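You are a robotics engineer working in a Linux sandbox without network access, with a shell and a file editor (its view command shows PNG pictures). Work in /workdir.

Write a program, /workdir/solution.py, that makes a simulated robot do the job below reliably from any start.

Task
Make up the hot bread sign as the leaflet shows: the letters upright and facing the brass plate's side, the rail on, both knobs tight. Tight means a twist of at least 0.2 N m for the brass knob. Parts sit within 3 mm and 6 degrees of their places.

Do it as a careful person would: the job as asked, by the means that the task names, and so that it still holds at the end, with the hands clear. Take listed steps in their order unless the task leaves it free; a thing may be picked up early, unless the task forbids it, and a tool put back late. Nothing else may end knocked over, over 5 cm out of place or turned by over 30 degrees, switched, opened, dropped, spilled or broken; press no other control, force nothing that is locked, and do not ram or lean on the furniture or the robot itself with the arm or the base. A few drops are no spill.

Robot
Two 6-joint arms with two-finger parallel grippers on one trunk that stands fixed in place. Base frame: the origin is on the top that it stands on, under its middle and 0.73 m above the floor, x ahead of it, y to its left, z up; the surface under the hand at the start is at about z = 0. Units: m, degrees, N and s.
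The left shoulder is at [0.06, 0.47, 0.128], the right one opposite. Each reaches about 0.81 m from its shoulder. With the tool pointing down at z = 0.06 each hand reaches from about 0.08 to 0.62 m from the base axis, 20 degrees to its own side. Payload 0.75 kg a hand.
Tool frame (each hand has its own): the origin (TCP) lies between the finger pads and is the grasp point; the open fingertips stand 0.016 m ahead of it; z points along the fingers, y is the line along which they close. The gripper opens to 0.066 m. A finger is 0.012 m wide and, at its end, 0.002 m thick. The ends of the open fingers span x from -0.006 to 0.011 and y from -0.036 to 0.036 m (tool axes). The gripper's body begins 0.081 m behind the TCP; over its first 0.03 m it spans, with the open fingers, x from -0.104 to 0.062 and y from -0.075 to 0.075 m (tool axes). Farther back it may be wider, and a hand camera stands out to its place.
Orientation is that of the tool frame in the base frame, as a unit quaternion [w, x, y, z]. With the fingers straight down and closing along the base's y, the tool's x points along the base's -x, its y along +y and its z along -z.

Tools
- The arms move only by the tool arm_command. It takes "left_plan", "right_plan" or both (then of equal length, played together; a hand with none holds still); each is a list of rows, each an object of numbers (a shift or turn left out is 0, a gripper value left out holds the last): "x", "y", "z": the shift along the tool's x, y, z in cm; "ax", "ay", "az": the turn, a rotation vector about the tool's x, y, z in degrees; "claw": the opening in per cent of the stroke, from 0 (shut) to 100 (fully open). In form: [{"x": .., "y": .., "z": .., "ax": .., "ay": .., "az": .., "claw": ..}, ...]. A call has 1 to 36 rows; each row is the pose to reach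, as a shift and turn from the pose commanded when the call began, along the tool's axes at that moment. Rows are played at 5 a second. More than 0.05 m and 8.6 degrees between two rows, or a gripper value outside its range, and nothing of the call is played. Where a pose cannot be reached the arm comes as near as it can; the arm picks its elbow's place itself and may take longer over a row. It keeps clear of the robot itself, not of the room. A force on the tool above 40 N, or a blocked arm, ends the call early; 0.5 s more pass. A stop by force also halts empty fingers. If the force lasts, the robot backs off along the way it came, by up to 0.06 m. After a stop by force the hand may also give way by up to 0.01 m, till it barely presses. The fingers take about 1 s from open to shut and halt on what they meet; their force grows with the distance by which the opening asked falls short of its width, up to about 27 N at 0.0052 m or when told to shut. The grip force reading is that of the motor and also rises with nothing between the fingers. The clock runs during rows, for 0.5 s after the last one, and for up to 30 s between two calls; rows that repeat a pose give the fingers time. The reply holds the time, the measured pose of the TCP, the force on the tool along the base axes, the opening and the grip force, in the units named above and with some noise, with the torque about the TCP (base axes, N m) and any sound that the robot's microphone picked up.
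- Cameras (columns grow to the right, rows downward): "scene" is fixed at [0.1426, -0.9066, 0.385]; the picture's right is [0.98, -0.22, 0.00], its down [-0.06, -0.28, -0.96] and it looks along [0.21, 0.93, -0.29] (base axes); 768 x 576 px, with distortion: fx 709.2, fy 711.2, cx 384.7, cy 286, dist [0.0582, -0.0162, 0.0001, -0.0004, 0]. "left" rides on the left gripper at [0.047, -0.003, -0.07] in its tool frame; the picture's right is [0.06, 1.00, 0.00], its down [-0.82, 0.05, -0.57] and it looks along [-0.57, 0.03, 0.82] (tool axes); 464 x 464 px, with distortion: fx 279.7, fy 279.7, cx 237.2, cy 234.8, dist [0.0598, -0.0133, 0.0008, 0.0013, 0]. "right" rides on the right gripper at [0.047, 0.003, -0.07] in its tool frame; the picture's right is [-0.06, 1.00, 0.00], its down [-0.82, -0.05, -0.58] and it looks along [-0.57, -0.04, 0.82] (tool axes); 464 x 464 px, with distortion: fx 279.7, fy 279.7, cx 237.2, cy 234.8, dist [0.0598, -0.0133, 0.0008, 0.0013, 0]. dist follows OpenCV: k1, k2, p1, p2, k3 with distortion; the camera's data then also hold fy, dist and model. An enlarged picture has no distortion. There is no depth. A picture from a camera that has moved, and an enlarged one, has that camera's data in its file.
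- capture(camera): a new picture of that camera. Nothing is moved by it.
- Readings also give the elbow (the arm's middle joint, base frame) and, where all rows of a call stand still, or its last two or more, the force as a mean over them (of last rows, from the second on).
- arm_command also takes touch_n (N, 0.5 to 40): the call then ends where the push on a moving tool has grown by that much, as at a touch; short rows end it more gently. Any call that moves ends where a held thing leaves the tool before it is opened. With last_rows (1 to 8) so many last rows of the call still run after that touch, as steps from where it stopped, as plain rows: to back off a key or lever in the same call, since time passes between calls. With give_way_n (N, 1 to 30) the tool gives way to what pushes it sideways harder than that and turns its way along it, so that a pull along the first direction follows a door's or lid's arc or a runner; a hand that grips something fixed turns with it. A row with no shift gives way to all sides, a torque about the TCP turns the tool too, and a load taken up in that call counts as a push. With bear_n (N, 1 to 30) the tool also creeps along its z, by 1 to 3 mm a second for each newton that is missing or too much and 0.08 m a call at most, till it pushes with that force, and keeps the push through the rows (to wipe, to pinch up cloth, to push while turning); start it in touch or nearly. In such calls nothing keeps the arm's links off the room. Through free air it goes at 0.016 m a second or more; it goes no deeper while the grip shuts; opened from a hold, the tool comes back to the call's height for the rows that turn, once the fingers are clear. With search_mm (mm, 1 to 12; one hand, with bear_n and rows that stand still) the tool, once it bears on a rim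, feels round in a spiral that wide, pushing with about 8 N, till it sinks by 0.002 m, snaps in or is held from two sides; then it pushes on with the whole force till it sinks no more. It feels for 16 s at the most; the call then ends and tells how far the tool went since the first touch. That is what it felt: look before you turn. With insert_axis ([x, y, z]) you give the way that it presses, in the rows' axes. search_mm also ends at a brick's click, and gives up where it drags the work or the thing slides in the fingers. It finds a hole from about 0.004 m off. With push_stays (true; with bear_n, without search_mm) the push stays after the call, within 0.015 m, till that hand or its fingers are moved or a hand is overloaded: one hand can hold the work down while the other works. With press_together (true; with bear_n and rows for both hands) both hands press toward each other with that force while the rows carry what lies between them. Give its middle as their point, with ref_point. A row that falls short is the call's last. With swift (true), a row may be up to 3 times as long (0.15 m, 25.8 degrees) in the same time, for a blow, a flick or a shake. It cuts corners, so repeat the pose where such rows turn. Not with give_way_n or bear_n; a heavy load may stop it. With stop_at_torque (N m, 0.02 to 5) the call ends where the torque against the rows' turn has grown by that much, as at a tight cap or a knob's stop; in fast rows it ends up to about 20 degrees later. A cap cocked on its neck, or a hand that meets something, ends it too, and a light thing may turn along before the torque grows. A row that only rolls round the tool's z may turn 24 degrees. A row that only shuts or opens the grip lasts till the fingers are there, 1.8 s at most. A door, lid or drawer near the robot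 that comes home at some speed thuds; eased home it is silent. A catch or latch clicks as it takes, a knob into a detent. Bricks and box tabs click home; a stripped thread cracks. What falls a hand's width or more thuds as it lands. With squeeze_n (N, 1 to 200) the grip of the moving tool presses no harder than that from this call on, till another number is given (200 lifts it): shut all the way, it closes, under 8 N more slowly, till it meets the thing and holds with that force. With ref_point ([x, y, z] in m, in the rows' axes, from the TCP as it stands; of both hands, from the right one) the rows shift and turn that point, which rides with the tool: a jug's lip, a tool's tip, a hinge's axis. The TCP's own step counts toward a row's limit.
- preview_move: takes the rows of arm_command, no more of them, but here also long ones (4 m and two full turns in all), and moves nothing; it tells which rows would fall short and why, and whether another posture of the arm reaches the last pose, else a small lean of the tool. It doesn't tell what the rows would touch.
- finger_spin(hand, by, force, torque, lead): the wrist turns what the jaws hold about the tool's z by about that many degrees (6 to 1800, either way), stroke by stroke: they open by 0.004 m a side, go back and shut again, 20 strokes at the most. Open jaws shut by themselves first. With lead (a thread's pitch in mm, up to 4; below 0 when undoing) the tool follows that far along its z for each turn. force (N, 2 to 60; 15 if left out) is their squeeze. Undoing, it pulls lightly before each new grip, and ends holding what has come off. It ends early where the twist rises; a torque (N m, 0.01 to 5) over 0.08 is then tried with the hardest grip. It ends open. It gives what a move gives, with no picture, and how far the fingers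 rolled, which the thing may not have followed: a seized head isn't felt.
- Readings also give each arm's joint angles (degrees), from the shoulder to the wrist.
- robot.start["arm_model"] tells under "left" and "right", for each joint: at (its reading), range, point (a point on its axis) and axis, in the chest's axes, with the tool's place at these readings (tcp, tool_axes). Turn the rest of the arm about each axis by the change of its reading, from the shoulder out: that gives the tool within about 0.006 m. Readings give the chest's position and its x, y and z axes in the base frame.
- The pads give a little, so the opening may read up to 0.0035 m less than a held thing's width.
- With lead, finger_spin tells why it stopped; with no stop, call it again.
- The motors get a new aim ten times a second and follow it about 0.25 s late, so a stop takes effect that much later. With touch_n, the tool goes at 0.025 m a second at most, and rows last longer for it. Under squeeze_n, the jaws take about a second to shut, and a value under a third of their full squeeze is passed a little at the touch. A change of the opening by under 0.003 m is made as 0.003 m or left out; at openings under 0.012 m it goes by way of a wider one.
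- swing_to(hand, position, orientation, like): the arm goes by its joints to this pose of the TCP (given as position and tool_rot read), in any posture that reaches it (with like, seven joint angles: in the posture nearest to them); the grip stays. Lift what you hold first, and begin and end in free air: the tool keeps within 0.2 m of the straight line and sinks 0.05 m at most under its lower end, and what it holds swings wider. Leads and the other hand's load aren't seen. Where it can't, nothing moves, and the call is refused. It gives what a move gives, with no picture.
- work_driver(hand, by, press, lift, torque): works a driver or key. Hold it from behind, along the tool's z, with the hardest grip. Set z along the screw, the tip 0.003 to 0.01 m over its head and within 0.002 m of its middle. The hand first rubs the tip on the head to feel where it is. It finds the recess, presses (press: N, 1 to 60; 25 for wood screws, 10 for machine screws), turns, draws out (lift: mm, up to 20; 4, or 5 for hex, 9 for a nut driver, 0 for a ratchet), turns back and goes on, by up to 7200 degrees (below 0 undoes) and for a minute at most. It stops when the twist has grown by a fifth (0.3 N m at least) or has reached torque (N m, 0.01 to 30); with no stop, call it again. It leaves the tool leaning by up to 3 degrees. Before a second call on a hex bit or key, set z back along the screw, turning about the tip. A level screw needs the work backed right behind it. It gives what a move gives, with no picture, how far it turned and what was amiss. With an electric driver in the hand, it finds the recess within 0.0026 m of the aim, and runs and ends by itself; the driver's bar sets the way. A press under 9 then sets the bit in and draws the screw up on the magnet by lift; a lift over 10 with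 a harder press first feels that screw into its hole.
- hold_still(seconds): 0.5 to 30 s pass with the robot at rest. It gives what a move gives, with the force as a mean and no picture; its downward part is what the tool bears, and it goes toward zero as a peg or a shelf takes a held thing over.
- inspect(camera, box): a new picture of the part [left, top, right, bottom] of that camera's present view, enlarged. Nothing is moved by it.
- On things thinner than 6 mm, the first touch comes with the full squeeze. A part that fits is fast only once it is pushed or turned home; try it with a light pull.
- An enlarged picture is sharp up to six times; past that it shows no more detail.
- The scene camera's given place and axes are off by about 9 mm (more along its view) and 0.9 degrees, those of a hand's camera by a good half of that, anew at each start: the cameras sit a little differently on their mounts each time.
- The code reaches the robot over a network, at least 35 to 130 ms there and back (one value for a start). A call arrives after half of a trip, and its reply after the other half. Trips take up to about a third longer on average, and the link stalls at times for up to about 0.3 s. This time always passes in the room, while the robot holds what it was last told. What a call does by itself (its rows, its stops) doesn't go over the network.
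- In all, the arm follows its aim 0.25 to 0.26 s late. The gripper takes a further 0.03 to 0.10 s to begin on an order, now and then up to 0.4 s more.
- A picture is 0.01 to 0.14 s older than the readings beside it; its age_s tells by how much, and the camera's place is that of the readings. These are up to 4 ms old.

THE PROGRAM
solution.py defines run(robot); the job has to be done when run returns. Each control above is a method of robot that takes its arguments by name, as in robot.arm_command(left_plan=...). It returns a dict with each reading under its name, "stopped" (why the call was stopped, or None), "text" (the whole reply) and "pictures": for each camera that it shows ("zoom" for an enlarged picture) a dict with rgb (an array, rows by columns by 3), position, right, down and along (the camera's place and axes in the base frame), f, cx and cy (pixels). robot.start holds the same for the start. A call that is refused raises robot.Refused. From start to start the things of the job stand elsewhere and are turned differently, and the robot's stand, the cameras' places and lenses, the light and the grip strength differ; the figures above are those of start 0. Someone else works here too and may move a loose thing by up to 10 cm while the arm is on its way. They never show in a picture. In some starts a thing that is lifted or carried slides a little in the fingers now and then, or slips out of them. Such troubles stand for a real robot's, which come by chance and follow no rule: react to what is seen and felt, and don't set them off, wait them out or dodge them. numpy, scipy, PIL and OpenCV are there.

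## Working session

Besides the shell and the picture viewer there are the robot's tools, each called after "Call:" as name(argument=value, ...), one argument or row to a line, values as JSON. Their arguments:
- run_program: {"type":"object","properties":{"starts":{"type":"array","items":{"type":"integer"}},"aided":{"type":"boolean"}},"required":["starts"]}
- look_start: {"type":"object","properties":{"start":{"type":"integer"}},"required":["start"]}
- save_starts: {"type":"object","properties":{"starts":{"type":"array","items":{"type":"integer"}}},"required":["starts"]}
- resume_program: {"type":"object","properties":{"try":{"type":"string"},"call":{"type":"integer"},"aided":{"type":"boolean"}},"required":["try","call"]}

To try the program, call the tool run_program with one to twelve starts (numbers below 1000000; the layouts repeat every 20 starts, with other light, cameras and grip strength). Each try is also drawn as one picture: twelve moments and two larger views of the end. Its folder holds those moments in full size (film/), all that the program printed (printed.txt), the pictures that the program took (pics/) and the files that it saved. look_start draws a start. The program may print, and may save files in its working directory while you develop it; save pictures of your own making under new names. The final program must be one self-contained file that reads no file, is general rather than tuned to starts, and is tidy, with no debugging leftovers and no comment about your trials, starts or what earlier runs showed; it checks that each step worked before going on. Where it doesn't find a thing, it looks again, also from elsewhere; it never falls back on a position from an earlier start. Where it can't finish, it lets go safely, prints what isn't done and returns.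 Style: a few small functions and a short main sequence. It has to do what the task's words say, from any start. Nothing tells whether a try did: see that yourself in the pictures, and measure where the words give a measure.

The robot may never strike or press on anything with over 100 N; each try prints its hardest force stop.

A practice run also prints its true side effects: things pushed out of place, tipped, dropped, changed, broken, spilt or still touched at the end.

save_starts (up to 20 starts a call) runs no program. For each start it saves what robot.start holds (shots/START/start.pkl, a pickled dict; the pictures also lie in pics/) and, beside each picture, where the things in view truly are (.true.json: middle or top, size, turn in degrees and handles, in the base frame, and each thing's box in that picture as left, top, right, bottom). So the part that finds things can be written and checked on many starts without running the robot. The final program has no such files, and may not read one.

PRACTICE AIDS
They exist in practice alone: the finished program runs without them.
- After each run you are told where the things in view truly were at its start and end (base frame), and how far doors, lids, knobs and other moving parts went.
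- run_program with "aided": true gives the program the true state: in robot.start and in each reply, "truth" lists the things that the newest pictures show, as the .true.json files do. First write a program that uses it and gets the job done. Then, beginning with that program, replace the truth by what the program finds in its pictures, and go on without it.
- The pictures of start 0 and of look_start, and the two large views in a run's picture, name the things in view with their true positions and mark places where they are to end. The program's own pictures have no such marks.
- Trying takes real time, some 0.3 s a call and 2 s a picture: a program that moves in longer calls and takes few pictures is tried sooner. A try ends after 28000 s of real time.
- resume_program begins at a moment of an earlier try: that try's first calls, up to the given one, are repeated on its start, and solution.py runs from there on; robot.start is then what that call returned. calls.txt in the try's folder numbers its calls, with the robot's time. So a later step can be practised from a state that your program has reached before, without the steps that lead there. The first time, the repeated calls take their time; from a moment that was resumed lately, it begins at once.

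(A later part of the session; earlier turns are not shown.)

View /workdir/pics/m.png

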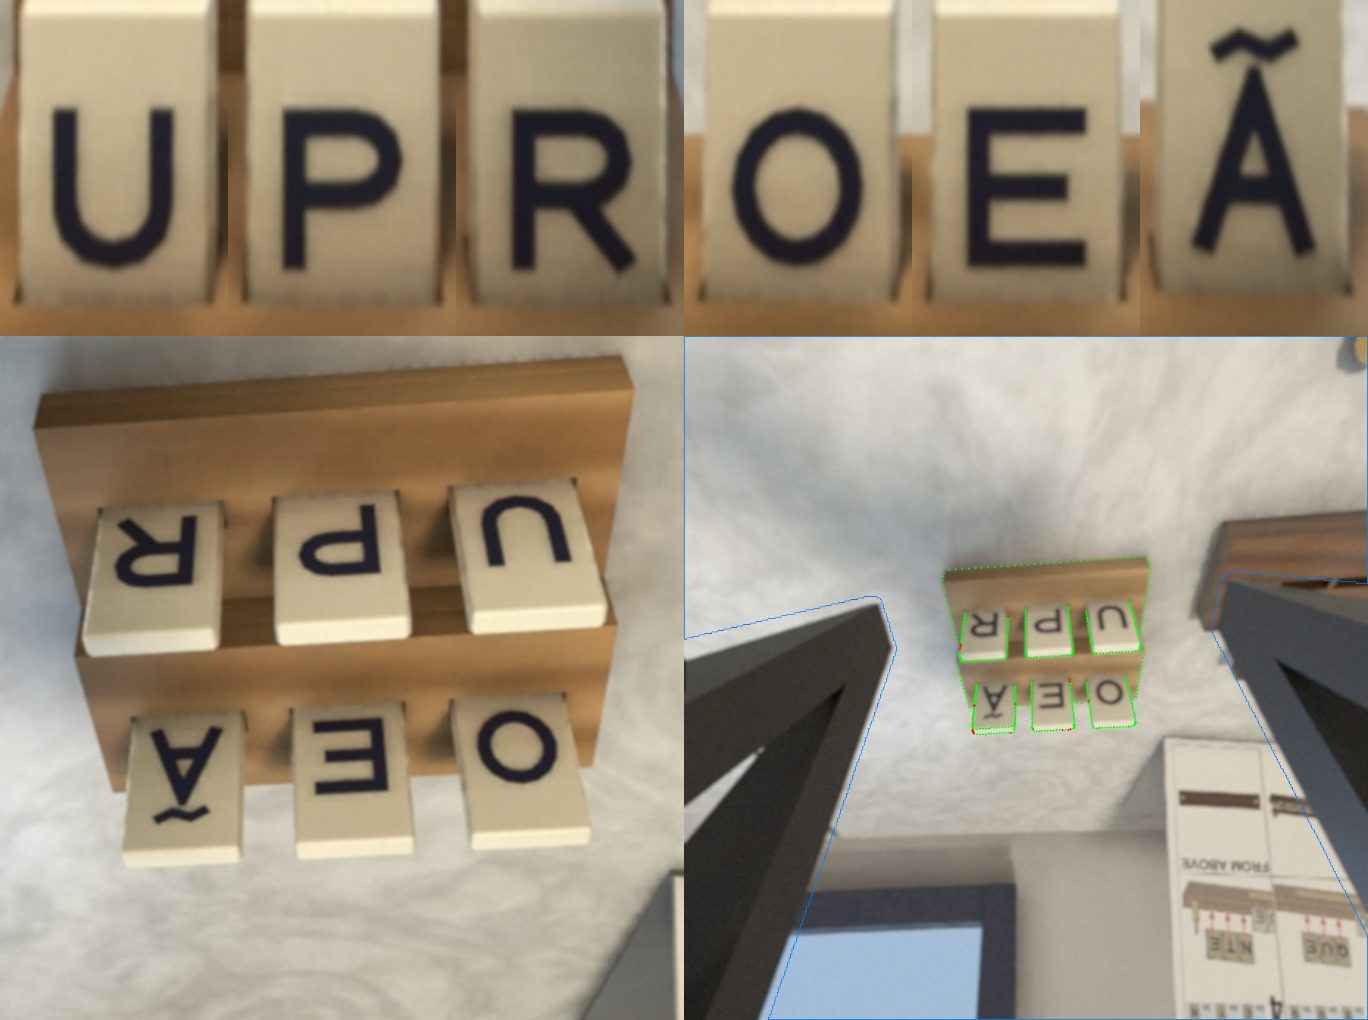

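```bash
cd /workdir && wc -l src/*.py && cat src/p6_find.py
```

```text
    40 src/audit.py
   123 src/dev.py
     1 src/e0.py
    37 src/e1.py
    16 src/e10.py
    18 src/e11.py
     8 src/e12.py
    17 src/e13.py
    25 src/e14.py
    47 src/e15.py
    24 src/e16.py
    26 src/e17.py
    40 src/e18.py
    35 src/e19.py
    39 src/e2.py
    55 src/e20.py
    18 src/e21.py
    48 src/e3.py
    20 src/e4.py
     7 src/e5.py
    46 src/e6.py
    36 src/e7.py
    17 src/e8.py
    16 src/e9.py
    76 src/kin.py
    17 src/log.py
    15 src/mv0.py
   203 src/p1_math.py
   282 src/p2_shapes.py
   222 src/p3_arm.py
   287 src/p4_world.py
   177 src/p5_plan.py
   222 src/p6_find.py
   413 src/p7_job.py
    40 src/seed.py
   109 src/vis0.py
  2822 total


# ---------------------------------------------------------------- finding things

CELL = 4
TABLE = np.stack(np.mgrid[-100:760:CELL, -900:900:CELL, :1], -1)[:, :, 0] * MM
LOOKOUTS = [(260, 60, 0), (260, 400, 0), (480, 380, 0), (480, 80, -15), (60, 230, -75), (330, 60, -90),
            (380, 520, -75), (450, 250, -75), (200, 330, 60), (150, 0, -30), (430, 700, 30), (150, 720, 70)]


def patch_filter(length, width, yaw):
    """Weights that reward a patch of this size and fine its colour round about."""
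    reach = int(np.hypot(length, width) / 2 / CELL) + 6
    x, y = np.mgrid[-reach:reach + 1, -reach:reach + 1] * CELL
    c, s = np.cos(rad(yaw)), np.sin(rad(yaw))
    outside = np.maximum(np.abs(c * x + s * y) - length / 2, np.abs(c * y - s * x) - width / 2)
    inner, ring = outside < 0, (outside > 6) & (outside < 18)
    return (inner / inner.sum() - 0.7 * ring / ring.sum()).astype(np.float32)


def sightings(world, view, thing):
    """The few places where a picture most clearly shows a patch of the thing's size and tint."""
    (length, width, height), (hue, hue_spread, saturation) = thing.patch, thing.tint
    hues, saturations = view.tints()
    likeness = np.exp(-0.5 * ((hues - hue) / hue_spread) ** 2 - 2 * np.log(saturations / saturation) ** 2)
    into_camera = inv(view.camera())
    for other, T in world.poses().items():
        if isinstance(other, (type(thing), Leaflet)) or other is world.base and not thing.astray:
            view.blank(likeness, into_camera @ T, other.shape.points)
    pixels = view.project(into_camera @ shift(z=height), TABLE.reshape(-1, 3)).reshape(*TABLE.shape[:2], 2)
    top = cv2.remap((likeness - 0.15) * view.clear, pixels.astype(np.float32), None, cv2.INTER_LINEAR)
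    yaws = np.linspace(0, 180, length // 7, endpoint=False)
    scores = np.array([cv2.filter2D(top, -1, patch_filter(length, width, yaw), borderType=cv2.BORDER_CONSTANT)
                       for yaw in yaws])
    best, side = scores.max(0), length // CELL // 2 * 2 + 1
    peaks = np.argwhere((best > 0.2) & (best == cv2.dilate(best, np.ones((min(side, 21),) * 2))))
    return [pose(TABLE[i, j]) @ turn(z=yaws[scores[:, i, j].argmax()])
            for i, j in sorted(peaks, key=lambda peak: -best[tuple(peak)])[:3]]


def lay(world, thing, T, views):
    """Puts a thing near T and fits it in each picture in turn: twice and warily, where it may lie anyhow."""
    world.put(thing, None, T, thing.slack(30, 10) + ASKEW * thing.astray)
    fits, scatter = [], spread((max(5, 30 * thing.shape.size[0]), 5, 5 if thing.astray else 0.01), (0.01, 0.01, 4))
    for view in views * (1 + thing.astray):
        fit, accept = world.fit(view, thing, None if fits else scatter)
        accept(0.02 if thing.astray else 1)
        fits.append(fit)
    return fits[-len(views):]


def recognise(world, thing, stances, views, least):
    """Tries each way in which the thing may lie. The best one is kept if two or more pictures bear it out."""
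    undo, others, trials = world.belief.checkpoint(), world.poses(), []
    for T in stances:
        fits = lay(world, thing, T, views)
        shares = [fit.share * (fit.count > 30) for fit in fits]
        whole = max(v.shows(v.project(inv(v.camera()) @ thing.pose(), thing.shape.points)).mean() for v in views) > 0.7
        good = min(shares) > least - 0.1 and (len(views) == 1 or whole and max(shares) > least)
        free = thing.astray or clearance(thing.shape, thing.pose(), others) > -0.006
        trials.append((sum(evidence(fit, 0.5) for fit in fits), good and free, T))
        undo()
        world.put(thing, None, None)
    _, good, T = max(trials, key=lambda trial: trial[0])
    if good and len(views) > 1:
        lay(world, thing, T, views)
    return good


def apart(eye, views, enough):
    return sum(excess(norm(eye - view.camera()[:3, 3]), enough, 0.12) for view in views)


def spot(world, view, thing):
    """Seeks a thing in a picture. It counts as found once a second one, best taken from broadside, agrees."""

    def cost(eye):
        return apart(eye, [view], 0.18) + 10 * thing.shape.size[0] * abs(apply(inv(place), eye)[0])

    def lies_at(places, *views):
        return any(recognise(world, thing, thing.stances(T), views, least=thing.least_share) for T in places)

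    for place in sightings(world, view, thing) + [thing.last_pose] * thing.astray:
        if lies_at([place], view):
            second = gaze(world, apply(place, (0, 0, thing.patch[2] * MM)), ANY_YAW, cost=cost)
            if second and (lies_at([place], view, second) or lies_at(sightings(world, second, thing), second, view)):
                return


def find(world, things):
    """Looks over the table from one lookout after another until all of the things are found."""
    lookouts = [(thing.last_pose[:3, 3] * (1, 1, 0), ANY_YAW, None) for thing in things
                if not thing.known() and thing.last_pose is not None]
    for batch, arm in product((LOOKOUTS[:4], LOOKOUTS[4:]), world.rig.arms):
        s = SIDE[arm.side]
        lookouts += [((x * MM, s * y * MM, 0), [s * yaw + d for d in (-20, 0, 20)], [arm]) for x, y, yaw in batch]
    for lookout in lookouts:
        missing = [thing for thing in things if not thing.known()]
        view = gaze(world, *lookout) if missing else None
        for thing in missing if view else ():
            spot(world, view, thing)


def calibrate(world, arm):
    """Looks at the base from three sides, which shows up the errors of the arm's readings."""
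    s, seen = SIDE[arm.side], 0
    for offset, yaw, height in ((0.05, 0, 340), (0.1, -90, 280), (0.12, -165, 280)):
        view = gaze(world, world.base.centre() + (0, s * offset, 0), [s * yaw + d for d in (-15, 0, 15)], [arm], height)
        seen += bool(view and world.sees(view, world.base))
    if not seen:
        raise Trouble(f"the {arm.side} camera does not see the base")


def enlarged(world, view, point, width):
    """A new picture of so many mm round a point in the view."""
    into_camera, most = inv(view.camera()), min(view.clear.shape)
    half = min(most, width * MM * view.focal[0] / apply(into_camera, point)[2]) / 2
    centre = view.project(into_camera, [point])[0].clip(half, most - half)
    return world.look(view.arm, [int(value) for value in (*centre - half, *centre + half)])


def examine(world, part):
    """Looks closely from three sides at how a small part has come to lie."""
    centre, views = part.centre(), []
    for _ in range(3):
        view = gaze(world, centre, ANY_YAW, height=280, slants=(20, 30, 40), off_axis=28,
                    cost=lambda eye: 3 * apart(eye, views, 0.3) + 5 * world.hidden(centre, eye, but=part))
        if view:
            world.sees(view, world.base)
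            views.append(enlarged(world, view, centre, 170))
    long_axis = part.pose()[:3, 0 if abs(part.pose()[2, 2]) > 0.9 else 2]
    world.lose(part)
    stances = [pose((0, 0, max(0, centre[2] - apply(T, part.shape.middle)[2]))) @ T
               for T in part.stances(pose((*centre[:2], 0), (0, 0, np.arctan2(long_axis[1], long_axis[0]))))]
    if len(views) < 2 or not recognise(world, part, stances + [part.last_pose], views, least=0.76):
        raise Trouble(f"cannot tell how the {part.name} lies")
    part.astray, T = False, part.pose()
    if T[2, 2] > np.cos(rad(10)) and T[2, 3] < 0.004:  # It stands on the table, so it stands straight.
        lay(world, part, pose((*T[:2, 3], 0)) @ turn(z=heading(T)), views)


def close_up(world, thing, face, width):
    """An enlarged picture of a face, which looks toward its -y; None if it cannot be seen."""
    normal, middle = -face[:3, 1], apply(face, (0, -0.002, 0))

    def cost(eye):
        facing = normal @ (eye - middle) / norm(eye - middle)
        return np.inf if world.hidden(middle, eye) else 2 * excess(facing, 0.75, 0.35)

    yaws = [heading(face) + side + d for side in (90, 270) for d in (-40, -20, 0, 20, 40)]
    view = gaze(world, middle, yaws, height=280, slants=(30, 38, 46), off_axis=33, cost=cost)
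    return enlarged(world, view, middle, 1.2 * width) if view and world.sees(view, thing) else None


def squared_up(view, face, size):
    """A face as if seen from the front, at two pixels a mm."""
    z, x = np.mgrid[size[1]:-size[1]:-1, -size[0]:size[0]] * 0.5 * MM
    pixels = view.project(inv(view.camera()) @ face, np.c_[x.ravel(), np.zeros(x.size), z.ravel()])
    return view.colours(pixels.reshape(*x.shape, 2))


def orient(world, thing):
    """Settles which way round a thing lies. Where no face in sight has the mark, a hidden one has."""
    ratings = []
    for flip in thing.flips:
        view = close_up(world, thing, thing.pose() @ flip @ thing.face, thing.face_size[0])
        ratings.append(thing.marked(squared_up(view, thing.pose() @ flip @ thing.face, thing.face_size)) if view else 1)
    if max(ratings) < 1:
        raise Trouble(f"cannot tell which way round the {thing.name} lies")
    world.put(thing, None, thing.pose() @ thing.flips[np.argmax(ratings)], thing.slack(1, 0.3))
    thing.oriented = ratings.count(max(ratings)) == 1


def locate(world, things):
    """Finds those of the things whose places are not known, and which way round they lie."""
    find(world, things)
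    for thing in things:
        if not thing.known():
            raise Trouble(f"the {thing.name} is nowhere to be seen")
        if thing.astray:
            examine(world, thing)
        if not thing.oriented:
            orient(world, thing)


def seen_from(world, thing, side):
    """Whether a thing shows where it is thought to be, looked at across its length."""
    yaws = [heading(thing.pose()) + side + d for d in (-30, 0, 30)]
    view = gaze(world, thing.centre(), yaws, height=290, slants=(28, 36), off_axis=25)
    return view and world.sees(view, thing.root()) and world.fit(view, thing)[0].share > thing.least_share - 0.12


def review(world, thing, trusted):
    """Seeks a thing anew, unless its place is trusted and it is still seen there."""
    if thing.known() and not (trusted and any(seen_from(world, thing, side) for side in (90, 270, 45, 135))):
        world.lose(thing)
    locate(world, [thing.root()])


def letter_likeness(rgb, letter):
    """How well a picture of a tile's face agrees with a letter, up to 1."""
    ink = np.zeros((320, 224), np.uint8)
    cv2.polylines(ink, [np.reshape(line, (-1, 2)) * (8, -8) + (112, 188) for line in STROKES[letter]], False, 255, 34)
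    grey = cv2.GaussianBlur(rgb.mean(2), (0, 0), 0.8) + 1
    dark = 1 - grey / cv2.morphologyEx(grey, cv2.MORPH_CLOSE, np.ones((21, 21)))
    ink = cv2.resize(ink, None, fx=0.25, fy=0.25, interpolation=cv2.INTER_AREA)
    return cv2.matchTemplate(dark, ink.astype(np.float32), cv2.TM_CCOEFF_NORMED).max()


def read_letter(view, tile):
    rgb = squared_up(view, tile.pose() @ tile.face, tile.face_size)
    likeness, letter = max((letter_likeness(rgb, letter), letter) for letter in STROKES)
    return letter if likeness > 0.75 else None


def read_rack(world, rack):
    """Reads the tiles in a rack, from other sides too where one is unclear."""
    for aside in (0, 25, -25):
        unread = [tile for tile in world.tiles_in(rack) if not tile.letter]
        view = close_up(world, rack, rack.pose() @ shift(z=52) @ turn(z=aside), 150) if unread else None
        for tile in unread if view else ():
            tile.letter = read_letter(view, tile)
```

```bash
cd /workdir && cat src/p4_world.py
```

```text
# ---------------------------------------------------------------- the things on the table

ANY_YAW = range(0, 360, 30)


def holds_of(grips):
    """One-handed holds. A hold gives, for each hand, the tool's pose in the part's frame."""
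    return [{side: grip} for grip in grips for side in SIDE]


def rail_grips(xs, rolls=(0, 90, 180, 270), ends=(0, 180)):
    """Grips from these sides of the rail, straight or tilted, with the lowest corner of the fingertips at x."""
    return [turn(z=end) @ shift(z=8) @ turn(x=roll) @ downward(x, 0, -5.5, 0, tilt) @ shift(-9, 0, -16)
            for x, roll, end, tilt in product(xs, rolls, ends, (0, 30))]


def pinches(z, sides, yaws, beyond, tilts=(0,)):
    """Grips from these sides of a small part, with the fingertips so many mm beyond the point z on its axis."""
    return [shift(z=z) @ side @ downward(0, 0, 0, yaw, tilt) @ shift(-3.7, 0, beyond - 16)
            for side, yaw, tilt in product(sides, yaws, tilts)]


class Thing:
    """Something on the table (no holder), in another thing or in a hand.

    It is sought as a patch (length, width and height above the table) of its tint (hue, the hue's spread,
    saturation). Its rests are the poses in which it may lie there, leaning by so many degrees. Its flips look the
    same but for a mark on one face; marked() rates a picture of that face, above 1 where the mark is there.
    A small part that has gone astray may also lie in one of its tumbles, askew or on top of something.
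    A face seen at less than its glancing angle mirrors the table and so is not part of the outline.
    """
    name, shape, lean, flips, tumbles = "robot", FIXTURES, 0.05, [], []
    least_share, glancing, oriented, astray = 0.65, 0, True, False

    def __init__(self):
        self.holder, self.place, self.last_pose, self.failed_holds = None, Unknown(None), None, []

    def pose(self):
        return self.holder.pose() @ self.place.value if self.holder else self.place.value

    def centre(self):
        return apply(self.pose(), self.shape.middle)

    def root(self):
        return self.holder if isinstance(self.holder, Thing) else self

    def known(self):
        return self.root().place.value is not None

    def stances(self, place):
        return [place @ rest for rest in self.rests + (self.tumbles if self.astray else [])]

    def slack(self, mm, degrees):
        """The covariance of its pose where it lies on the table, shifted and turned by about so much."""
        return spread((mm, mm, 0.2 + rad(self.lean) * self.shape.size[0] / 4 / MM), (self.lean, self.lean, degrees))


class Base(Thing):
    name, shape, tint, patch = "base", BASE, (30, 12, 0.32), (424, 80, 22)
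    rests = flips = [turn(), turn(z=180)]
    face, face_size, oriented, glancing = shift(0, -38, 14.5), (170, 26), False, 13

    def stances(self, place):
        """Once its front is known, it may be pushed about but is not turned round."""
        return [T for T in super().stances(place) if not self.oriented or T[:3, 0] @ self.last_pose[:3, 0] > 0]

    def marked(self, rgb):
        red, green, blue = np.log(rgb + 6).T
        yellow = 2 * green - red - blue
        return (np.median(yellow[70:-70, 14:-14]) - np.median(yellow[np.r_[:20, -20:0], 14:-14])) / 0.15


class Rack(Thing):
    name, shape, tint, patch = "letter rack", RACK, (54, 8, 0.39), (150, 122, 22)
    rests, least_share = RACK.lying(*(turn(z=yaw) for yaw in range(0, 360, 90))), 0.76


class Rest(Thing):
    name, shape, tint, patch = "rail rest", REST, (54, 8, 0.39), (260, 72, 6)
    rests = REST.lying(turn())


class Leaflet(Thing):
    name, shape, tint, patch = "leaflet", LEAFLET, (42, 20, 0.17), (290, 40, 141)
    rests, lean, least_share = [turn(z=yaw) @ shift(-50, -80) for yaw in (0, 180)], 1, 0.52


class Part(Thing):
    """A thing that goes into one of its seats in the base.

    From its hover above the seat's mouth it is aimed to within its aim; it is in once it has sunk by its depth,
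    less its leeway (all in mm). A touch on the way may shift it in the fingers by its looseness.
    """
    lift, hover, aim, looseness = shift(z=60), 25, 0.6, None
    seats, handovers, dragging_holds = [], [], []

    def righting_holds(self):
        return holds_of(first for first, _ in self.handovers)

    def plucking_holds(self):
        return []


class Tile(Part):
    name, tint, patch = "tile", (72, 22, 0.09), (58, 32, 8)
    rests, lean, least_share = TILE.lying(turn()), 2, 0.86
    tumbles = TILE.lying(*(turn(z=yaw) @ side for yaw in range(0, 180, 45)
                           for side in (turn(), turn(x=90), turn(y=90))))
    # Off the middle, a fingertip cannot wedge between the strokes of the raised letter.
    seating_holds = holds_of(downward(0, 0, 50.5, yaw, tilt) @ shift(x) for yaw in (0, 180)
                             for tilt, x in ((0, 1.3), (12, -5), (22, -3)))
    holds = seating_holds + holds_of(downward(0, 0, z, yaw + flip, tilt) @ shift(-3) for flip in (0, 180)
                                     for z, yaw, tilt in ((48, 0, -22), (58, 90, 0)))
    handovers = list(product(pinches(22, [turn(x=90), turn(x=-90)], (90, 270), 2)
                             + pinches(18, [turn(y=90), turn(y=-90), turn(y=180)], (0, 180), 2),
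                             [downward(0, 0, 50.5, yaw) @ shift(1.3) for yaw in (0, 180)]))
    hover, aim, depth, leeway = 55, 0.45, BASE_TOP - SLOT_FLOOR, 4
    looseness = spread((0.3, 0.2, 0.5), (0.7, 1, 0.3))
    flips = [over @ turn(z=yaw) for over in (turn(), shift(z=58) @ turn(x=180)) for yaw in (0, 180)]
    face, face_size, letter = shift(0, -4, 32), (38, 56), None

    @property
    def shape(self):
        return HELD_TILE if isinstance(self.holder, Arm) else TILE

    def plucking_holds(self):
        faces = [turn(x=90), turn(x=-90)]
        return holds_of(grip for z in (10, 48) for grip in pinches(z, faces, (90, 270), 0, (-30, 30)))

    def marked(self, rgb):
        return letter_likeness(rgb, self.letter) / 0.7


class Rail(Part):
    name, shape, tint, patch = "rail", RAIL, (34, 12, 0.36), (416, 28, 20)
    rests = RAIL.lying(turn(), turn(x=90)) + [shift(z=REST_TOP)]
    seating_holds = [{side: turn(z=yaw + 90 * SIDE[side]) @ downward(-x, 0, 18.5, 0) for side, x in zip(SIDE, xs)}
                     for yaw in (90, 270) for xs in product((152, 176, 194), repeat=2)]
    holds = seating_holds + holds_of(rail_grips([-4], [0]))
    dragging_holds = holds_of(rail_grips([-190, -140, 140, 190]))
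    handovers = [(grip, turn(z=end) @ downward(18, 0, 18.5, yaw)) for end, yaw in product((0, 180), repeat=2)
                 for grip in rail_grips([-24], (90, 180, 270), [end])]
    lift, depth, leeway, glancing = shift(-40, 0, 120), POST_TIP - POST_SHOULDER, 2.5, 13
    seats = [shift(z=POST_SHOULDER + 0.5) @ turn(z=yaw) for yaw in (0, 180)]
    flips, face, face_size, oriented = [turn(), shift(z=16) @ turn(x=180)], turn(x=90), (100, 30), False

    def marked(self, rgb):
        profile = np.log(rgb + 6).mean((1, 2))
        return np.abs(profile[4:] + profile[:-4] - 2 * profile[2:-2])[13:-13].max() / 0.25


class Knob(Part):
    name, shape, tint, patch = "knob", KNOB, (74, 7, 0.6), (24, 24, 14)
    rests, least_share = KNOB.lying(turn()), 0.72
    tumbles = KNOB.lying(*(turn(z=yaw) @ turn(x=roll) for roll, step in ((55, 45), (90, 45), (160, 90))
                           for yaw in range(0, 360, step)))
    seating_holds = holds_of(downward(0, 0, 18, yaw) @ shift(x=-3) for yaw in ANY_YAW)
    turning_holds = holds_of(downward(0, 0, 19.5, yaw) for yaw in ANY_YAW)
    holds = seating_holds + holds_of(downward(0, 0, 14, yaw, tilt) @ shift(z=-7)
                                     for tilt, step in ((25, 30), (-20, 15), (-36, 10)) for yaw in range(0, 360, step))
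    handovers = list(product(pinches(14, [turn(x=roll) for roll in (-90, -150, 180)], (90, 270), 5),
                             pinches(14, [turn()], (0, 180), 5)))
    depth, leeway, looseness = 5.5, 2, spread((0.3, 0.2, 0.5), (0.7, 3, 0.3))

    def plucking_holds(self):
        return holds_of(pinches(13, [pose(r=self.pose()[:3, :3].T)], range(0, 360, 20), 7, (0, -20, 20, -36, 36)))


PUSHED, SLIPPED = spread((8, 8, 0), (0, 0, 3)), spread((3, 0.7, 5), (2, 9, 2))
ASKEW, LEANING = spread((0, 0, 15), 15), carried(shift(z=-24), spread((1, 0.5, 0.3), (8, 2, 1)))


class World:
    """What is known about the things, and the looking that keeps it true."""

    def __init__(self, robot):
        self.belief = Belief()
        self.rig = Rig(robot, self.belief)
        self.base, self.rail, self.rest, self.leaflet = Base(), Rail(), Rest(), Leaflet()
        self.racks, self.knobs, self.tiles = [Rack(), Rack()], [Knob(), Knob()], [Tile() for _ in range(12)]
        self.things = [Thing(), self.base, self.rail, self.rest, self.leaflet, *self.racks, *self.knobs, *self.tiles]
        self.put(self.things[0], None, np.eye(4))
        for tile, (rack, seat) in zip(self.tiles, product(self.racks, RACK_SEATS)):
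            self.put(tile, rack, shift(*seat))

    def poses(self, but=None):
        return {thing: thing.pose() for thing in self.things if thing.known() and thing is not but}

    def tiles_in(self, holder):
        return [tile for tile in self.tiles if tile.holder is holder]

    def hidden(self, point, eye, but=None):
        return any(thing.shape.hides(apply(inv(T), [point]), apply(inv(T), eye))
                   for thing, T in self.poses(but).items())

    def put(self, thing, holder, place, cov=None):
        """Notes a thing's place; without cov it counts as exact."""
        self.belief.fix(thing.place)
        thing.holder, thing.place = holder, Unknown(place)
        if cov is not None:
            self.doubt(thing, cov)

    def lose(self, thing):
        thing.last_pose, thing.astray = thing.pose(), bool(thing.tumbles)
        thing.oriented &= thing is self.base or not thing.flips
        self.put(thing, None, None)

    def doubt(self, thing, cov):
        """Allows for a move along the holder's axes; in a hand, turns are about the grasp point."""
        place = thing.place.value
        frame = inv(place) if isinstance(thing.holder, Arm) else pose(thing.shape.middle, place[:3, :3].T)
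        self.belief.loosen(thing.place, carried(frame, cov))

    def look(self, arm, box=None):
        """A new picture, or an enlarged part of one; its camera() gives the best guess of where it was taken."""
        if box:
            view = View(self.rig.robot.inspect(camera=arm.side, box=box)["pictures"]["zoom"])
        else:
            view = View(self.rig.robot.capture(camera=arm.side)["pictures"][arm.side])
        if arm.lens is None:
            arm.lens = inv(forward(arm.side, arm.q)) @ view.reading
        q = arm.q = inverse(arm.side, view.reading @ inv(arm.lens))
        view.arm, view.camera = arm, lambda: arm.pose(q) @ arm.lens @ arm.mount.value
        if not arm.knows_fingers:
            fit, accept = self.measure(view, lambda: inv(arm.lens @ arm.mount.value), lambda T: finger_edges(arm.width))
            if fit.share > 0.8:
                accept()
                arm.knows_fingers = True
        if arm.load:
            arm.load.holder, arm.load.place = arm, arm.grip
        for hand in self.rig.arms:
            palm = [] if hand is arm else [np.multiply(corners, MM) for corners in PALM_PARTS]
            offers_part = hand.load and apply(inv(hand.pose()), view.camera()[:3, 3])[2] > 0.06
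            for corners in [] if offers_part else [finger_corners(hand.width, s) for s in (-1, 1)] + palm:
                view.blank(view.clear, inv(view.camera()) @ hand.pose(), corners)
        return view

    def outline(self, thing, T):
        """The edge samples that a camera sees of a thing, in its frame: with its tiles, from afar with the rail too."""
        eye, out = inv(T)[:3, 3], []
        frames = {other: inv(thing.pose()) @ P for other, P in self.poses().items()}
        for part in [thing] + [p for p in self.tiles + [self.rail] * int(eye[2] > 0.25) if p.holder is thing]:
            E = part.shape.edges.copy()
            for tile in self.tiles_in(part):  # The rim of a slot shows only while the slot is empty.
                E = E[TILE.gaps(apply(inv(tile.place.value), E[:, POINT])) > 2 * MM]
            E[:, :15] = (E[:, :15].reshape(-1, 3) @ frames[part][:3, :3].T).reshape(-1, 15)
            E[:, POINT] += frames[part][:3, 3]
            rays = (eye - E[:, POINT]) / norm(eye - E[:, POINT], axis=1, keepdims=True)
            a, b = ((rays * E[:, face]).sum(1) > np.sin(rad(part.glancing)) for face in (FACE_A, FACE_B))
            out.append(E[a != b])
        E = np.vstack(out)
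        for other, frame in frames.items():
            E = E[~other.shape.hides(apply(inv(frame), E[:, POINT]), apply(inv(frame), eye))]
        return E

    def measure(self, view, model, outline, scatter=None):
        """Fits the pose that model() foretells. Gives the fit and a function that takes it into the belief."""
        J, prior = self.belief.slope(model), model()
        cov = J @ self.belief.cov @ J.T + 1e-12 * np.eye(6)
        scatter = cov if scatter is None else carried(prior, scatter)
        fit = view.search(outline, prior, cov, scatter)
        return fit, lambda trust=1: self.belief.correct(model, J, twist(fit.x) @ prior, trust * fit.information)

    def fit(self, view, thing, scatter=None):
        return self.measure(view, lambda: inv(view.camera()) @ thing.pose(), lambda T: self.outline(thing, T), scatter)

    def sees(self, view, thing):
        """Fits a thing in a fresh picture. Where it fits clearly better some way off, it has moved."""
        least = min(0.5, thing.least_share - 0.15)
        fit, accept = self.fit(view, thing)
        if fit.count and fit.share < 0.85:
            undo = self.belief.checkpoint()
            moves = {Arm: (thing, SLIPPED), Rack: (thing, LEANING)}
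            self.doubt(*moves.get(type(thing.holder), (thing.root(), PUSHED)))
            wide, accept_wide = self.fit(view, thing)
            if merit(wide) > max(merit(fit), least) + 0.08 and evidence(wide) > evidence(fit) + 5:
                fit, accept = wide, accept_wide
            else:
                undo()
        if merit(fit) < least:
            return False
        accept()
        for tile in self.tiles_in(thing) if isinstance(thing, Rack) else ():
            self.sees(view, tile)
        return True
```

```bash
cd /workdir && cat src/p7_job.py
```

```text
# ---------------------------------------------------------------- handling parts

GENTLY = dict(push=(0, 0, 0))


def stays_put(world, arm, thing):
    """Measures where a thing is now, unless it has gone from where it was."""
    before, view = apply(thing.pose(), thing.shape.points), world.look(arm)
    undo = world.belief.checkpoint()
    if world.sees(view, thing) and norm(apply(thing.pose(), thing.shape.points) - before, axis=1).max() < 0.008:
        return True
    undo()
    return False


def watch(world, arm, thing):
    if not stays_put(world, arm, thing):
        raise Trouble(f"the {thing.name} is no longer where it was")


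def gripping(arm):
    return abs(arm.width - span(arm.load, inv(arm.grip.value))) < 0.003


def check_grip(arms):
    if not all(map(gripping, arms)):
        raise Trouble(f"the fingers do not hold the {arms[0].load.name}")


def reach(world, part, hold):
    """Brings the open fingers round a part, looking at it on the way."""
    rig, landmark = world.rig, part.holder if isinstance(part.holder, Rack) else part
    arms = [arm for arm in rig.arms if arm.side in hold]
    park(rig, but=[arms[0], part.holder])
    for arm in arms:
        grip = hold[arm.side]
        arm.grip = Unknown(inv(grip))
        fly(rig, arm, part.pose() @ grip @ shift(z=-90) @ inv(grip), opening=opening_for(part, grip))
        watch(world, arm, landmark)
    rig.back(arms, 35, part.pose())
    for arm in arms:
        watch(world, arm, landmark)
    rig.settle(arms, part.pose(), (1, 1, 1.5))
    return arms


def shut(world, arms, part):
    """Shuts the fingers on a part, which centres it between them."""
    world.rig.stay(arms, opening=0)
    T = part.pose()
    world.belief.fix(part.place)
    for arm in arms:
        off = (inv(arm.pose()) @ T @ inv(arm.grip.value))[:3, 3]
        arm.load, arm.grip = part, Unknown(pose(off * (1, 0, 1)) @ arm.grip.value)
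        part.holder, part.place = arm, arm.grip
        world.doubt(part, spread((1, 0.6, 1), (1, 1.5, 0.7)))
    check_grip(arms)


def let_go(world, arms):
    world.rig.stay(arms, opening=opening_for(arms[0].load, inv(arms[0].grip.value)))
    for arm in arms:
        world.belief.fix(arm.grip)
        arm.load = None


def leave(world, arms, part):
    """Draws the open fingers back from a part and checks that it has stayed."""
    world.rig.back(arms, 40)
    for arm in arms:
        watch(world, arm, part)


def take(world, part, hold):
    """Grips a part, lifts it clear and measures how it sits in the fingers."""
    arms = reach(world, part, hold)
    part.last_pose = part.pose()
    shut(world, arms, part)
    if isinstance(part, Knob):  # which may lie right under an arm's shoulder
        world.rig.back(arms, 70, **GENTLY)
    else:
        world.rig.lift(arms, shift(z=25), 5, **GENTLY)
        world.rig.lift(arms, shift(z=-25) @ part.lift)
    check_grip(arms)
    for arm in arms:
        world.sees(world.look(arm), part)
    return arms


def carry(rig, arms, T):
    if len(arms) == 1:
        park(rig, but=arms)
        fly(rig, arms[0], T)
    rig.move(arms, T)
    check_grip(arms)


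def release(world, arms, T):
    """Lets go of a part on the table. A tile that keels over against a finger is stood up again."""
    part = arms[0].load
    let_go(world, arms)
    for _ in range(3):
        world.put(part, None, T, part.slack(2, 2))
        if not isinstance(part, Tile) or stays_put(world, arms[0], part) and abs(part.pose()[2, 1] - T[2, 1]) < 0.06:
            return
        for opening in (0, arms[0].width):
            world.rig.stay(arms, opening=opening)


def set_down(world, arms, T):
    rig, part = world.rig, arms[0].load
    carry(rig, arms, part.lift @ T)
    for above in (part.lift, shift(z=15)):
        rig.settle(arms, above @ T, 4)
        for arm in arms:
            view = world.look(arm)
            world.sees(view, world.base)
            world.sees(view, part)
    rig.settle(arms, shift(z=4) @ T, 1.5)
    rig.move(arms, shift(z=-2) @ T, 1.5, **GENTLY)
    release(world, arms, T)
    leave(world, arms, part)


def put_aside(world, arms):
    """Puts the part on a free spot, upright or else as it lay; the rail may also go on its rest."""
    part, hold = arms[0].load, {arm.side: inv(arm.grip.value) for arm in arms}
    obstacles = world.poses(but=part)
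    as_it_lay = part.shape.lying(pose(r=part.last_pose[:3, :3])) * int(part.last_pose[2, 2] < 0.8)
    spots = free_spots(part, obstacles, part.rests[:1] + as_it_lay)
    next_holds = part.seating_holds + part.righting_holds()
    if part is world.rail and world.rest.known():
        spots += [(0, world.rest.pose() @ shift(z=REST_TOP) @ turn(z=yaw)) for yaw in (0, 180)]
    spot = cheapest(spots, lambda spot: effort(part, hold, spot[1], obstacles)
                    + min(effort(part, next_hold, spot[1], obstacles) for next_hold in next_holds))
    if spot is None:
        raise Trouble(f"there is no room to put the {part.name} down")
    set_down(world, arms, spot[1])


def pluck(world, part, hold):
    put_aside(world, take(world, part, hold))
    part.astray = True


def drag(world, part, hold, T):
    arms = reach(world, part, hold)
    shut(world, arms, part)
    world.rig.move(arms, shift(z=1) @ T, 6, **GENTLY)
    let_go(world, arms)
    world.put(part, None, T, PUSHED)
    world.rig.back(arms, 60)
    world.sees(world.look(arms[0]), part)


def turn_upright(world, part, first, second, T):
    """One hand lifts a part that lies on its side or back. The other takes it over by its top and puts it down."""
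    rig, keep_level = world.rig, part is world.rail
    giver = take(world, part, first)
    carry(rig, giver, rolled(T, part.last_pose) if keep_level else T)
    rig.move(giver, T)
    taker = reach(world, part, second)
    shut(world, taker, part)
    let_go(world, giver)
    rig.back(giver, 90)
    park(rig, but=taker)
    rig.move(taker, rolled(T, np.eye(4)) if keep_level else T)
    put_aside(world, taker)


# ---------------------------------------------------------------- making up the sign

NUDGES = [(s * x, s * y) for x, y in ((0, 0), (1.4, 0), (0, 1.2), (1.4, 1.2), (1.4, -1.2), (2.8, 0)) for s in (-1, 1)]
WIGGLE = [turn(z=45 * k) @ shift(1 + 0.08 * k) @ turn(z=2.5 * np.cos(rad(90 * k)) - 45 * k) for k in range(16)]
JOLTED, SEATED = spread((0.5, 0.5, 0), (0, 0, 0.2)), spread((0.3, 0.3, 0.7), 0.3)
TIGHT = 0.245  # N m, with the wrist's own friction


def cocked(world, arm, knob):
    """Whether a push has tipped the knob in the fingers instead of taking it onto its post."""
    world.doubt(knob, SLIPPED)
    return not world.sees(world.look(arm), knob) or knob.pose()[2, 2] < np.cos(rad(9))


def insert(world, arms, seat):
    """Lowers the part into its seat in the base. Where it lands on the rim, it is lifted and aimed anew."""
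    rig, base, part = world.rig, world.base, arms[0].load

    def mouth(x, y, z):
        return base.pose() @ shift(x, y, z + part.depth) @ seat

    def sunk():
        return min(-arm.miss(mouth(0, 0, 0))[2] for arm in arms)

    def take_aim():
        check_grip(arms)
        world.doubt(base, JOLTED)
        for arm in arms:
            view = world.look(arm)
            world.sees(view, base)
            if part.looseness is not None:
                world.doubt(part, part.looseness)
                if not world.sees(view, part):
                    raise Trouble(f"the {part.name} has slipped in the fingers")

    carry(rig, arms, mouth(0, 0, part.hover))
    world.doubt(base, JOLTED)
    for arm in arms:
        watch(world, arm, base)
    for nudge in NUDGES:
        take_aim()
        rig.settle(arms, mouth(*nudge, 6), (1, 1, 2), tries=2)
        take_aim()
        rig.settle(arms, mouth(*nudge, 2), (part.aim, part.aim, 1.5))
        rig.move(arms, mouth(*nudge, -5.5), 1.5, **GENTLY)
        if sunk() < 3.5 and isinstance(part, Tile):
            rig.trace(arms, [mouth(*nudge, -5) @ T for T in WIGGLE + [shift()]], **GENTLY)
        if sunk() > 3.5:
            rig.move(arms, mouth(*nudge, -part.depth - 2), 2.5, **GENTLY)
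        home = sunk() > part.depth - part.leeway
        tipped = isinstance(part, Knob) and cocked(world, arms[0], part)
        if home and not tipped:
            return check_grip(arms)
        rig.lift(arms, shift(z=sunk() + 6), 4, **GENTLY)
        rig.move(arms, mouth(0, 0, part.hover))
    raise Trouble(f"the {part.name} does not go in")


def bring(world, part, hold, goal, stops):
    """Takes a part to a stop on the table, or into the base."""
    seat = inv(world.base.pose()) @ goal
    arms = take(world, part, hold)
    if stops:
        set_down(world, arms, goal)
        return
    insert(world, arms, seat)
    let_go(world, arms)
    world.put(part, world.base, seat, SEATED)
    world.doubt(world.base, JOLTED)
    if isinstance(part, Tile):  # Seen edge on, it would look much the same upright and on its side.
        world.rig.back(arms, 40)
        review(world, part, trusted=True)
    else:
        leave(world, arms, part)


def advance(world, part):
    """Takes a part one step toward its seat: rights it, moves it on or frees it."""
    for planner, action in ((meeting, turn_upright), (route, bring), (slide, drag), (way_out, pluck)):
        if plan := planner(world, part):
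            part.failed_holds.append(plan[0])
            action(world, part, *plan)
            part.failed_holds.pop()
            return
    raise Trouble(f"the {part.name} cannot be gripped where it lies")


def sits_in(world, part, seat):
    off = inv(world.base.pose() @ seat) @ part.pose()
    return norm(off[:2, 3]) < 3 * MM and -9 < off[2, 3] / MM < part.leeway and norm(rotvec(off)) < rad(20)


def install(world, part):
    for _ in range(8):
        locate(world, [world.base, part.root()])
        for seat in part.seats:
            if sits_in(world, part, seat):
                sunk = min(0, (inv(world.base.pose() @ seat) @ part.pose())[2, 3])
                return world.put(part, world.base, seat @ pose((0, 0, sunk)))
        advance(world, part)
    raise Trouble(f"the {part.name} gets no nearer to its seat")


def stroke(rig, arm):
    """Turns the knob, pressing on it, as far as the wrist goes. Where the twist rises, gives three readings of it."""
    twists = []
    rig.stay([arm], opening=0)
    rig.stay([arm], push=(0, 0, -7))
    while arm.q[5] < rad(140) and len(twists) < 3 and arm.width > KNOB.size[0] - 0.0014:
        rig.roll(arm, 8 if twists else 22)
        if twists or arm.torque > 0.18:
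            twists.append(arm.torque)
    return twists


def fasten(world, knob):
    """Sets a knob on its post and screws it down, gripping it anew for each stroke, until it is tight on the rail."""
    install(world, knob)
    rig, base, post, firm = world.rig, world.base, knob.place.value[:2, 3], 0
    hold = min(knob.turning_holds, key=lambda hold: effort(knob, hold, knob.pose(), world.poses(but=knob)))
    world.doubt(knob, SEATED)
    [arm] = reach(world, knob, hold)
    for _ in range(16):
        if not firm or arm.q[5] > rad(60):
            rig.roll(arm, -158 - deg(arm.q[5]))
            rig.anchor([arm])
        place = inv(base.pose()) @ arm.tip()
        world.put(knob, base, pose((*post, knob.place.value[2, 3])) @ turn(z=heading(place)), SEATED)
        world.doubt(base, JOLTED)
        watch(world, arm, knob)
        rig.settle([arm], knob.pose(), (0.6, 0.6, 1.2), tries=4)
        height = arm.tip()[2, 3]
        twists = stroke(rig, arm)
        knob.place.value = shift(z=np.clip((arm.tip()[2, 3] - height) / MM, -0.85, 0)) @ knob.place.value
        rig.stay([arm], opening=opening_for(knob, hold[arm.side]))
        if knob.place.value[2, 3] < (RAIL_TOP + 2.5) * MM:
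            firm += sum(twist > TIGHT for twist in twists)
        if firm >= 3:
            return leave(world, [arm], knob)
    raise Trouble("the knob does not come tight")


# ---------------------------------------------------------------- the job

ATTEMPTS = 12


def draw_back(world):
    """Gets the hands away from whatever they touch. A part that is no longer between the fingers is lost."""
    rig = world.rig
    for arm in rig.arms:
        part = arm.load
        if part and not gripping(arm):
            let_go(world, [arm])
            if not any(other.load is part for other in rig.arms):
                world.lose(part)
        elif not part:
            rig.stay([arm], opening=min(arm.width + 0.01, STROKE))
    with suppress(Trouble):
        rig.back(rig.arms, 50)


def recover(world, parts, trust_base):
    """Frees the hands and looks anew at the base and at the parts in hand."""
    draw_back(world)
    for thing in dict.fromkeys([*set(parts) & {world.rail}, world.base, *(part.root() for part in parts), *parts]):
        if holding := [arm for arm in world.rig.arms if arm.load is thing]:
            put_aside(world, holding)
        else:
            review(world, thing, trusted=trust_base if thing is world.base else isinstance(thing.holder, Thing))


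def persist(world, step, *parts):
    """Does a step, and tries it again after a setback."""
    for attempt in range(ATTEMPTS):
        try:
            if attempt:
                recover(world, parts, trust_base=attempt % 3 > 0)
            return step(world, *parts)
        except Trouble as trouble:
            print("Setback:", trouble)
    raise Trouble("too many setbacks")


def survey(world):
    """Finds the things on the table and reads the letters."""
    locate(world, [world.base])
    for arm in world.rig.arms:
        calibrate(world, arm)
    find(world, [world.leaflet, world.rail, world.rest, *world.racks, *world.knobs])
    locate(world, [world.rail, *world.racks, *world.knobs])
    for rack in world.racks:
        read_rack(world, rack)
    if Counter(WORD) - Counter(tile.letter for tile in world.tiles):
        for rack in world.racks:
            world.lose(rack)
        raise Trouble("some letters were not found")


def set_letters(world):
    persist(world, survey)
    for letter, x in zip(WORD, SLOT_X):
        slot = apply(world.base.pose(), (x * MM, 0, 0))
        tile = min((tile for tile in world.tiles if tile.letter == letter and not tile.seats),
                   key=lambda tile: norm(tile.centre() - slot))
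        tile.seats = [shift(x, 0, SLOT_FLOOR)]
        persist(world, install, tile)


def put_rail_on(world):
    persist(world, install, world.rail)


def screw_knobs_on(world):
    posts = sorted((-POST_X, POST_X), key=lambda x: (world.base.pose() @ shift(x))[1, 3])
    for knob, x in zip(sorted(world.knobs, key=lambda knob: knob.centre()[1]), posts):
        knob.seats = [shift(x, 0, POST_TIP - knob.depth) @ turn(z=yaw) for yaw in ANY_YAW]
        persist(world, fasten, knob)


def stand_down(world):
    """Puts down whatever the hands still hold and takes them clear."""
    holding = [arm for arm in world.rig.arms if arm.load]
    with suppress(Trouble):
        if holding:
            put_aside(world, holding)
    with suppress(Trouble):
        draw_back(world)
        park(world.rig)


def run(robot):
    world = World(robot)
    to_do = {"the letters": set_letters, "the rail": put_rail_on, "the knobs": screw_knobs_on}
    try:
        for name, step in list(to_do.items()):
            step(world)
            del to_do[name]
    except Trouble as trouble:
        print(f"Not done: {', '.join(to_do)} ({trouble}).")
    stand_down(world)
```

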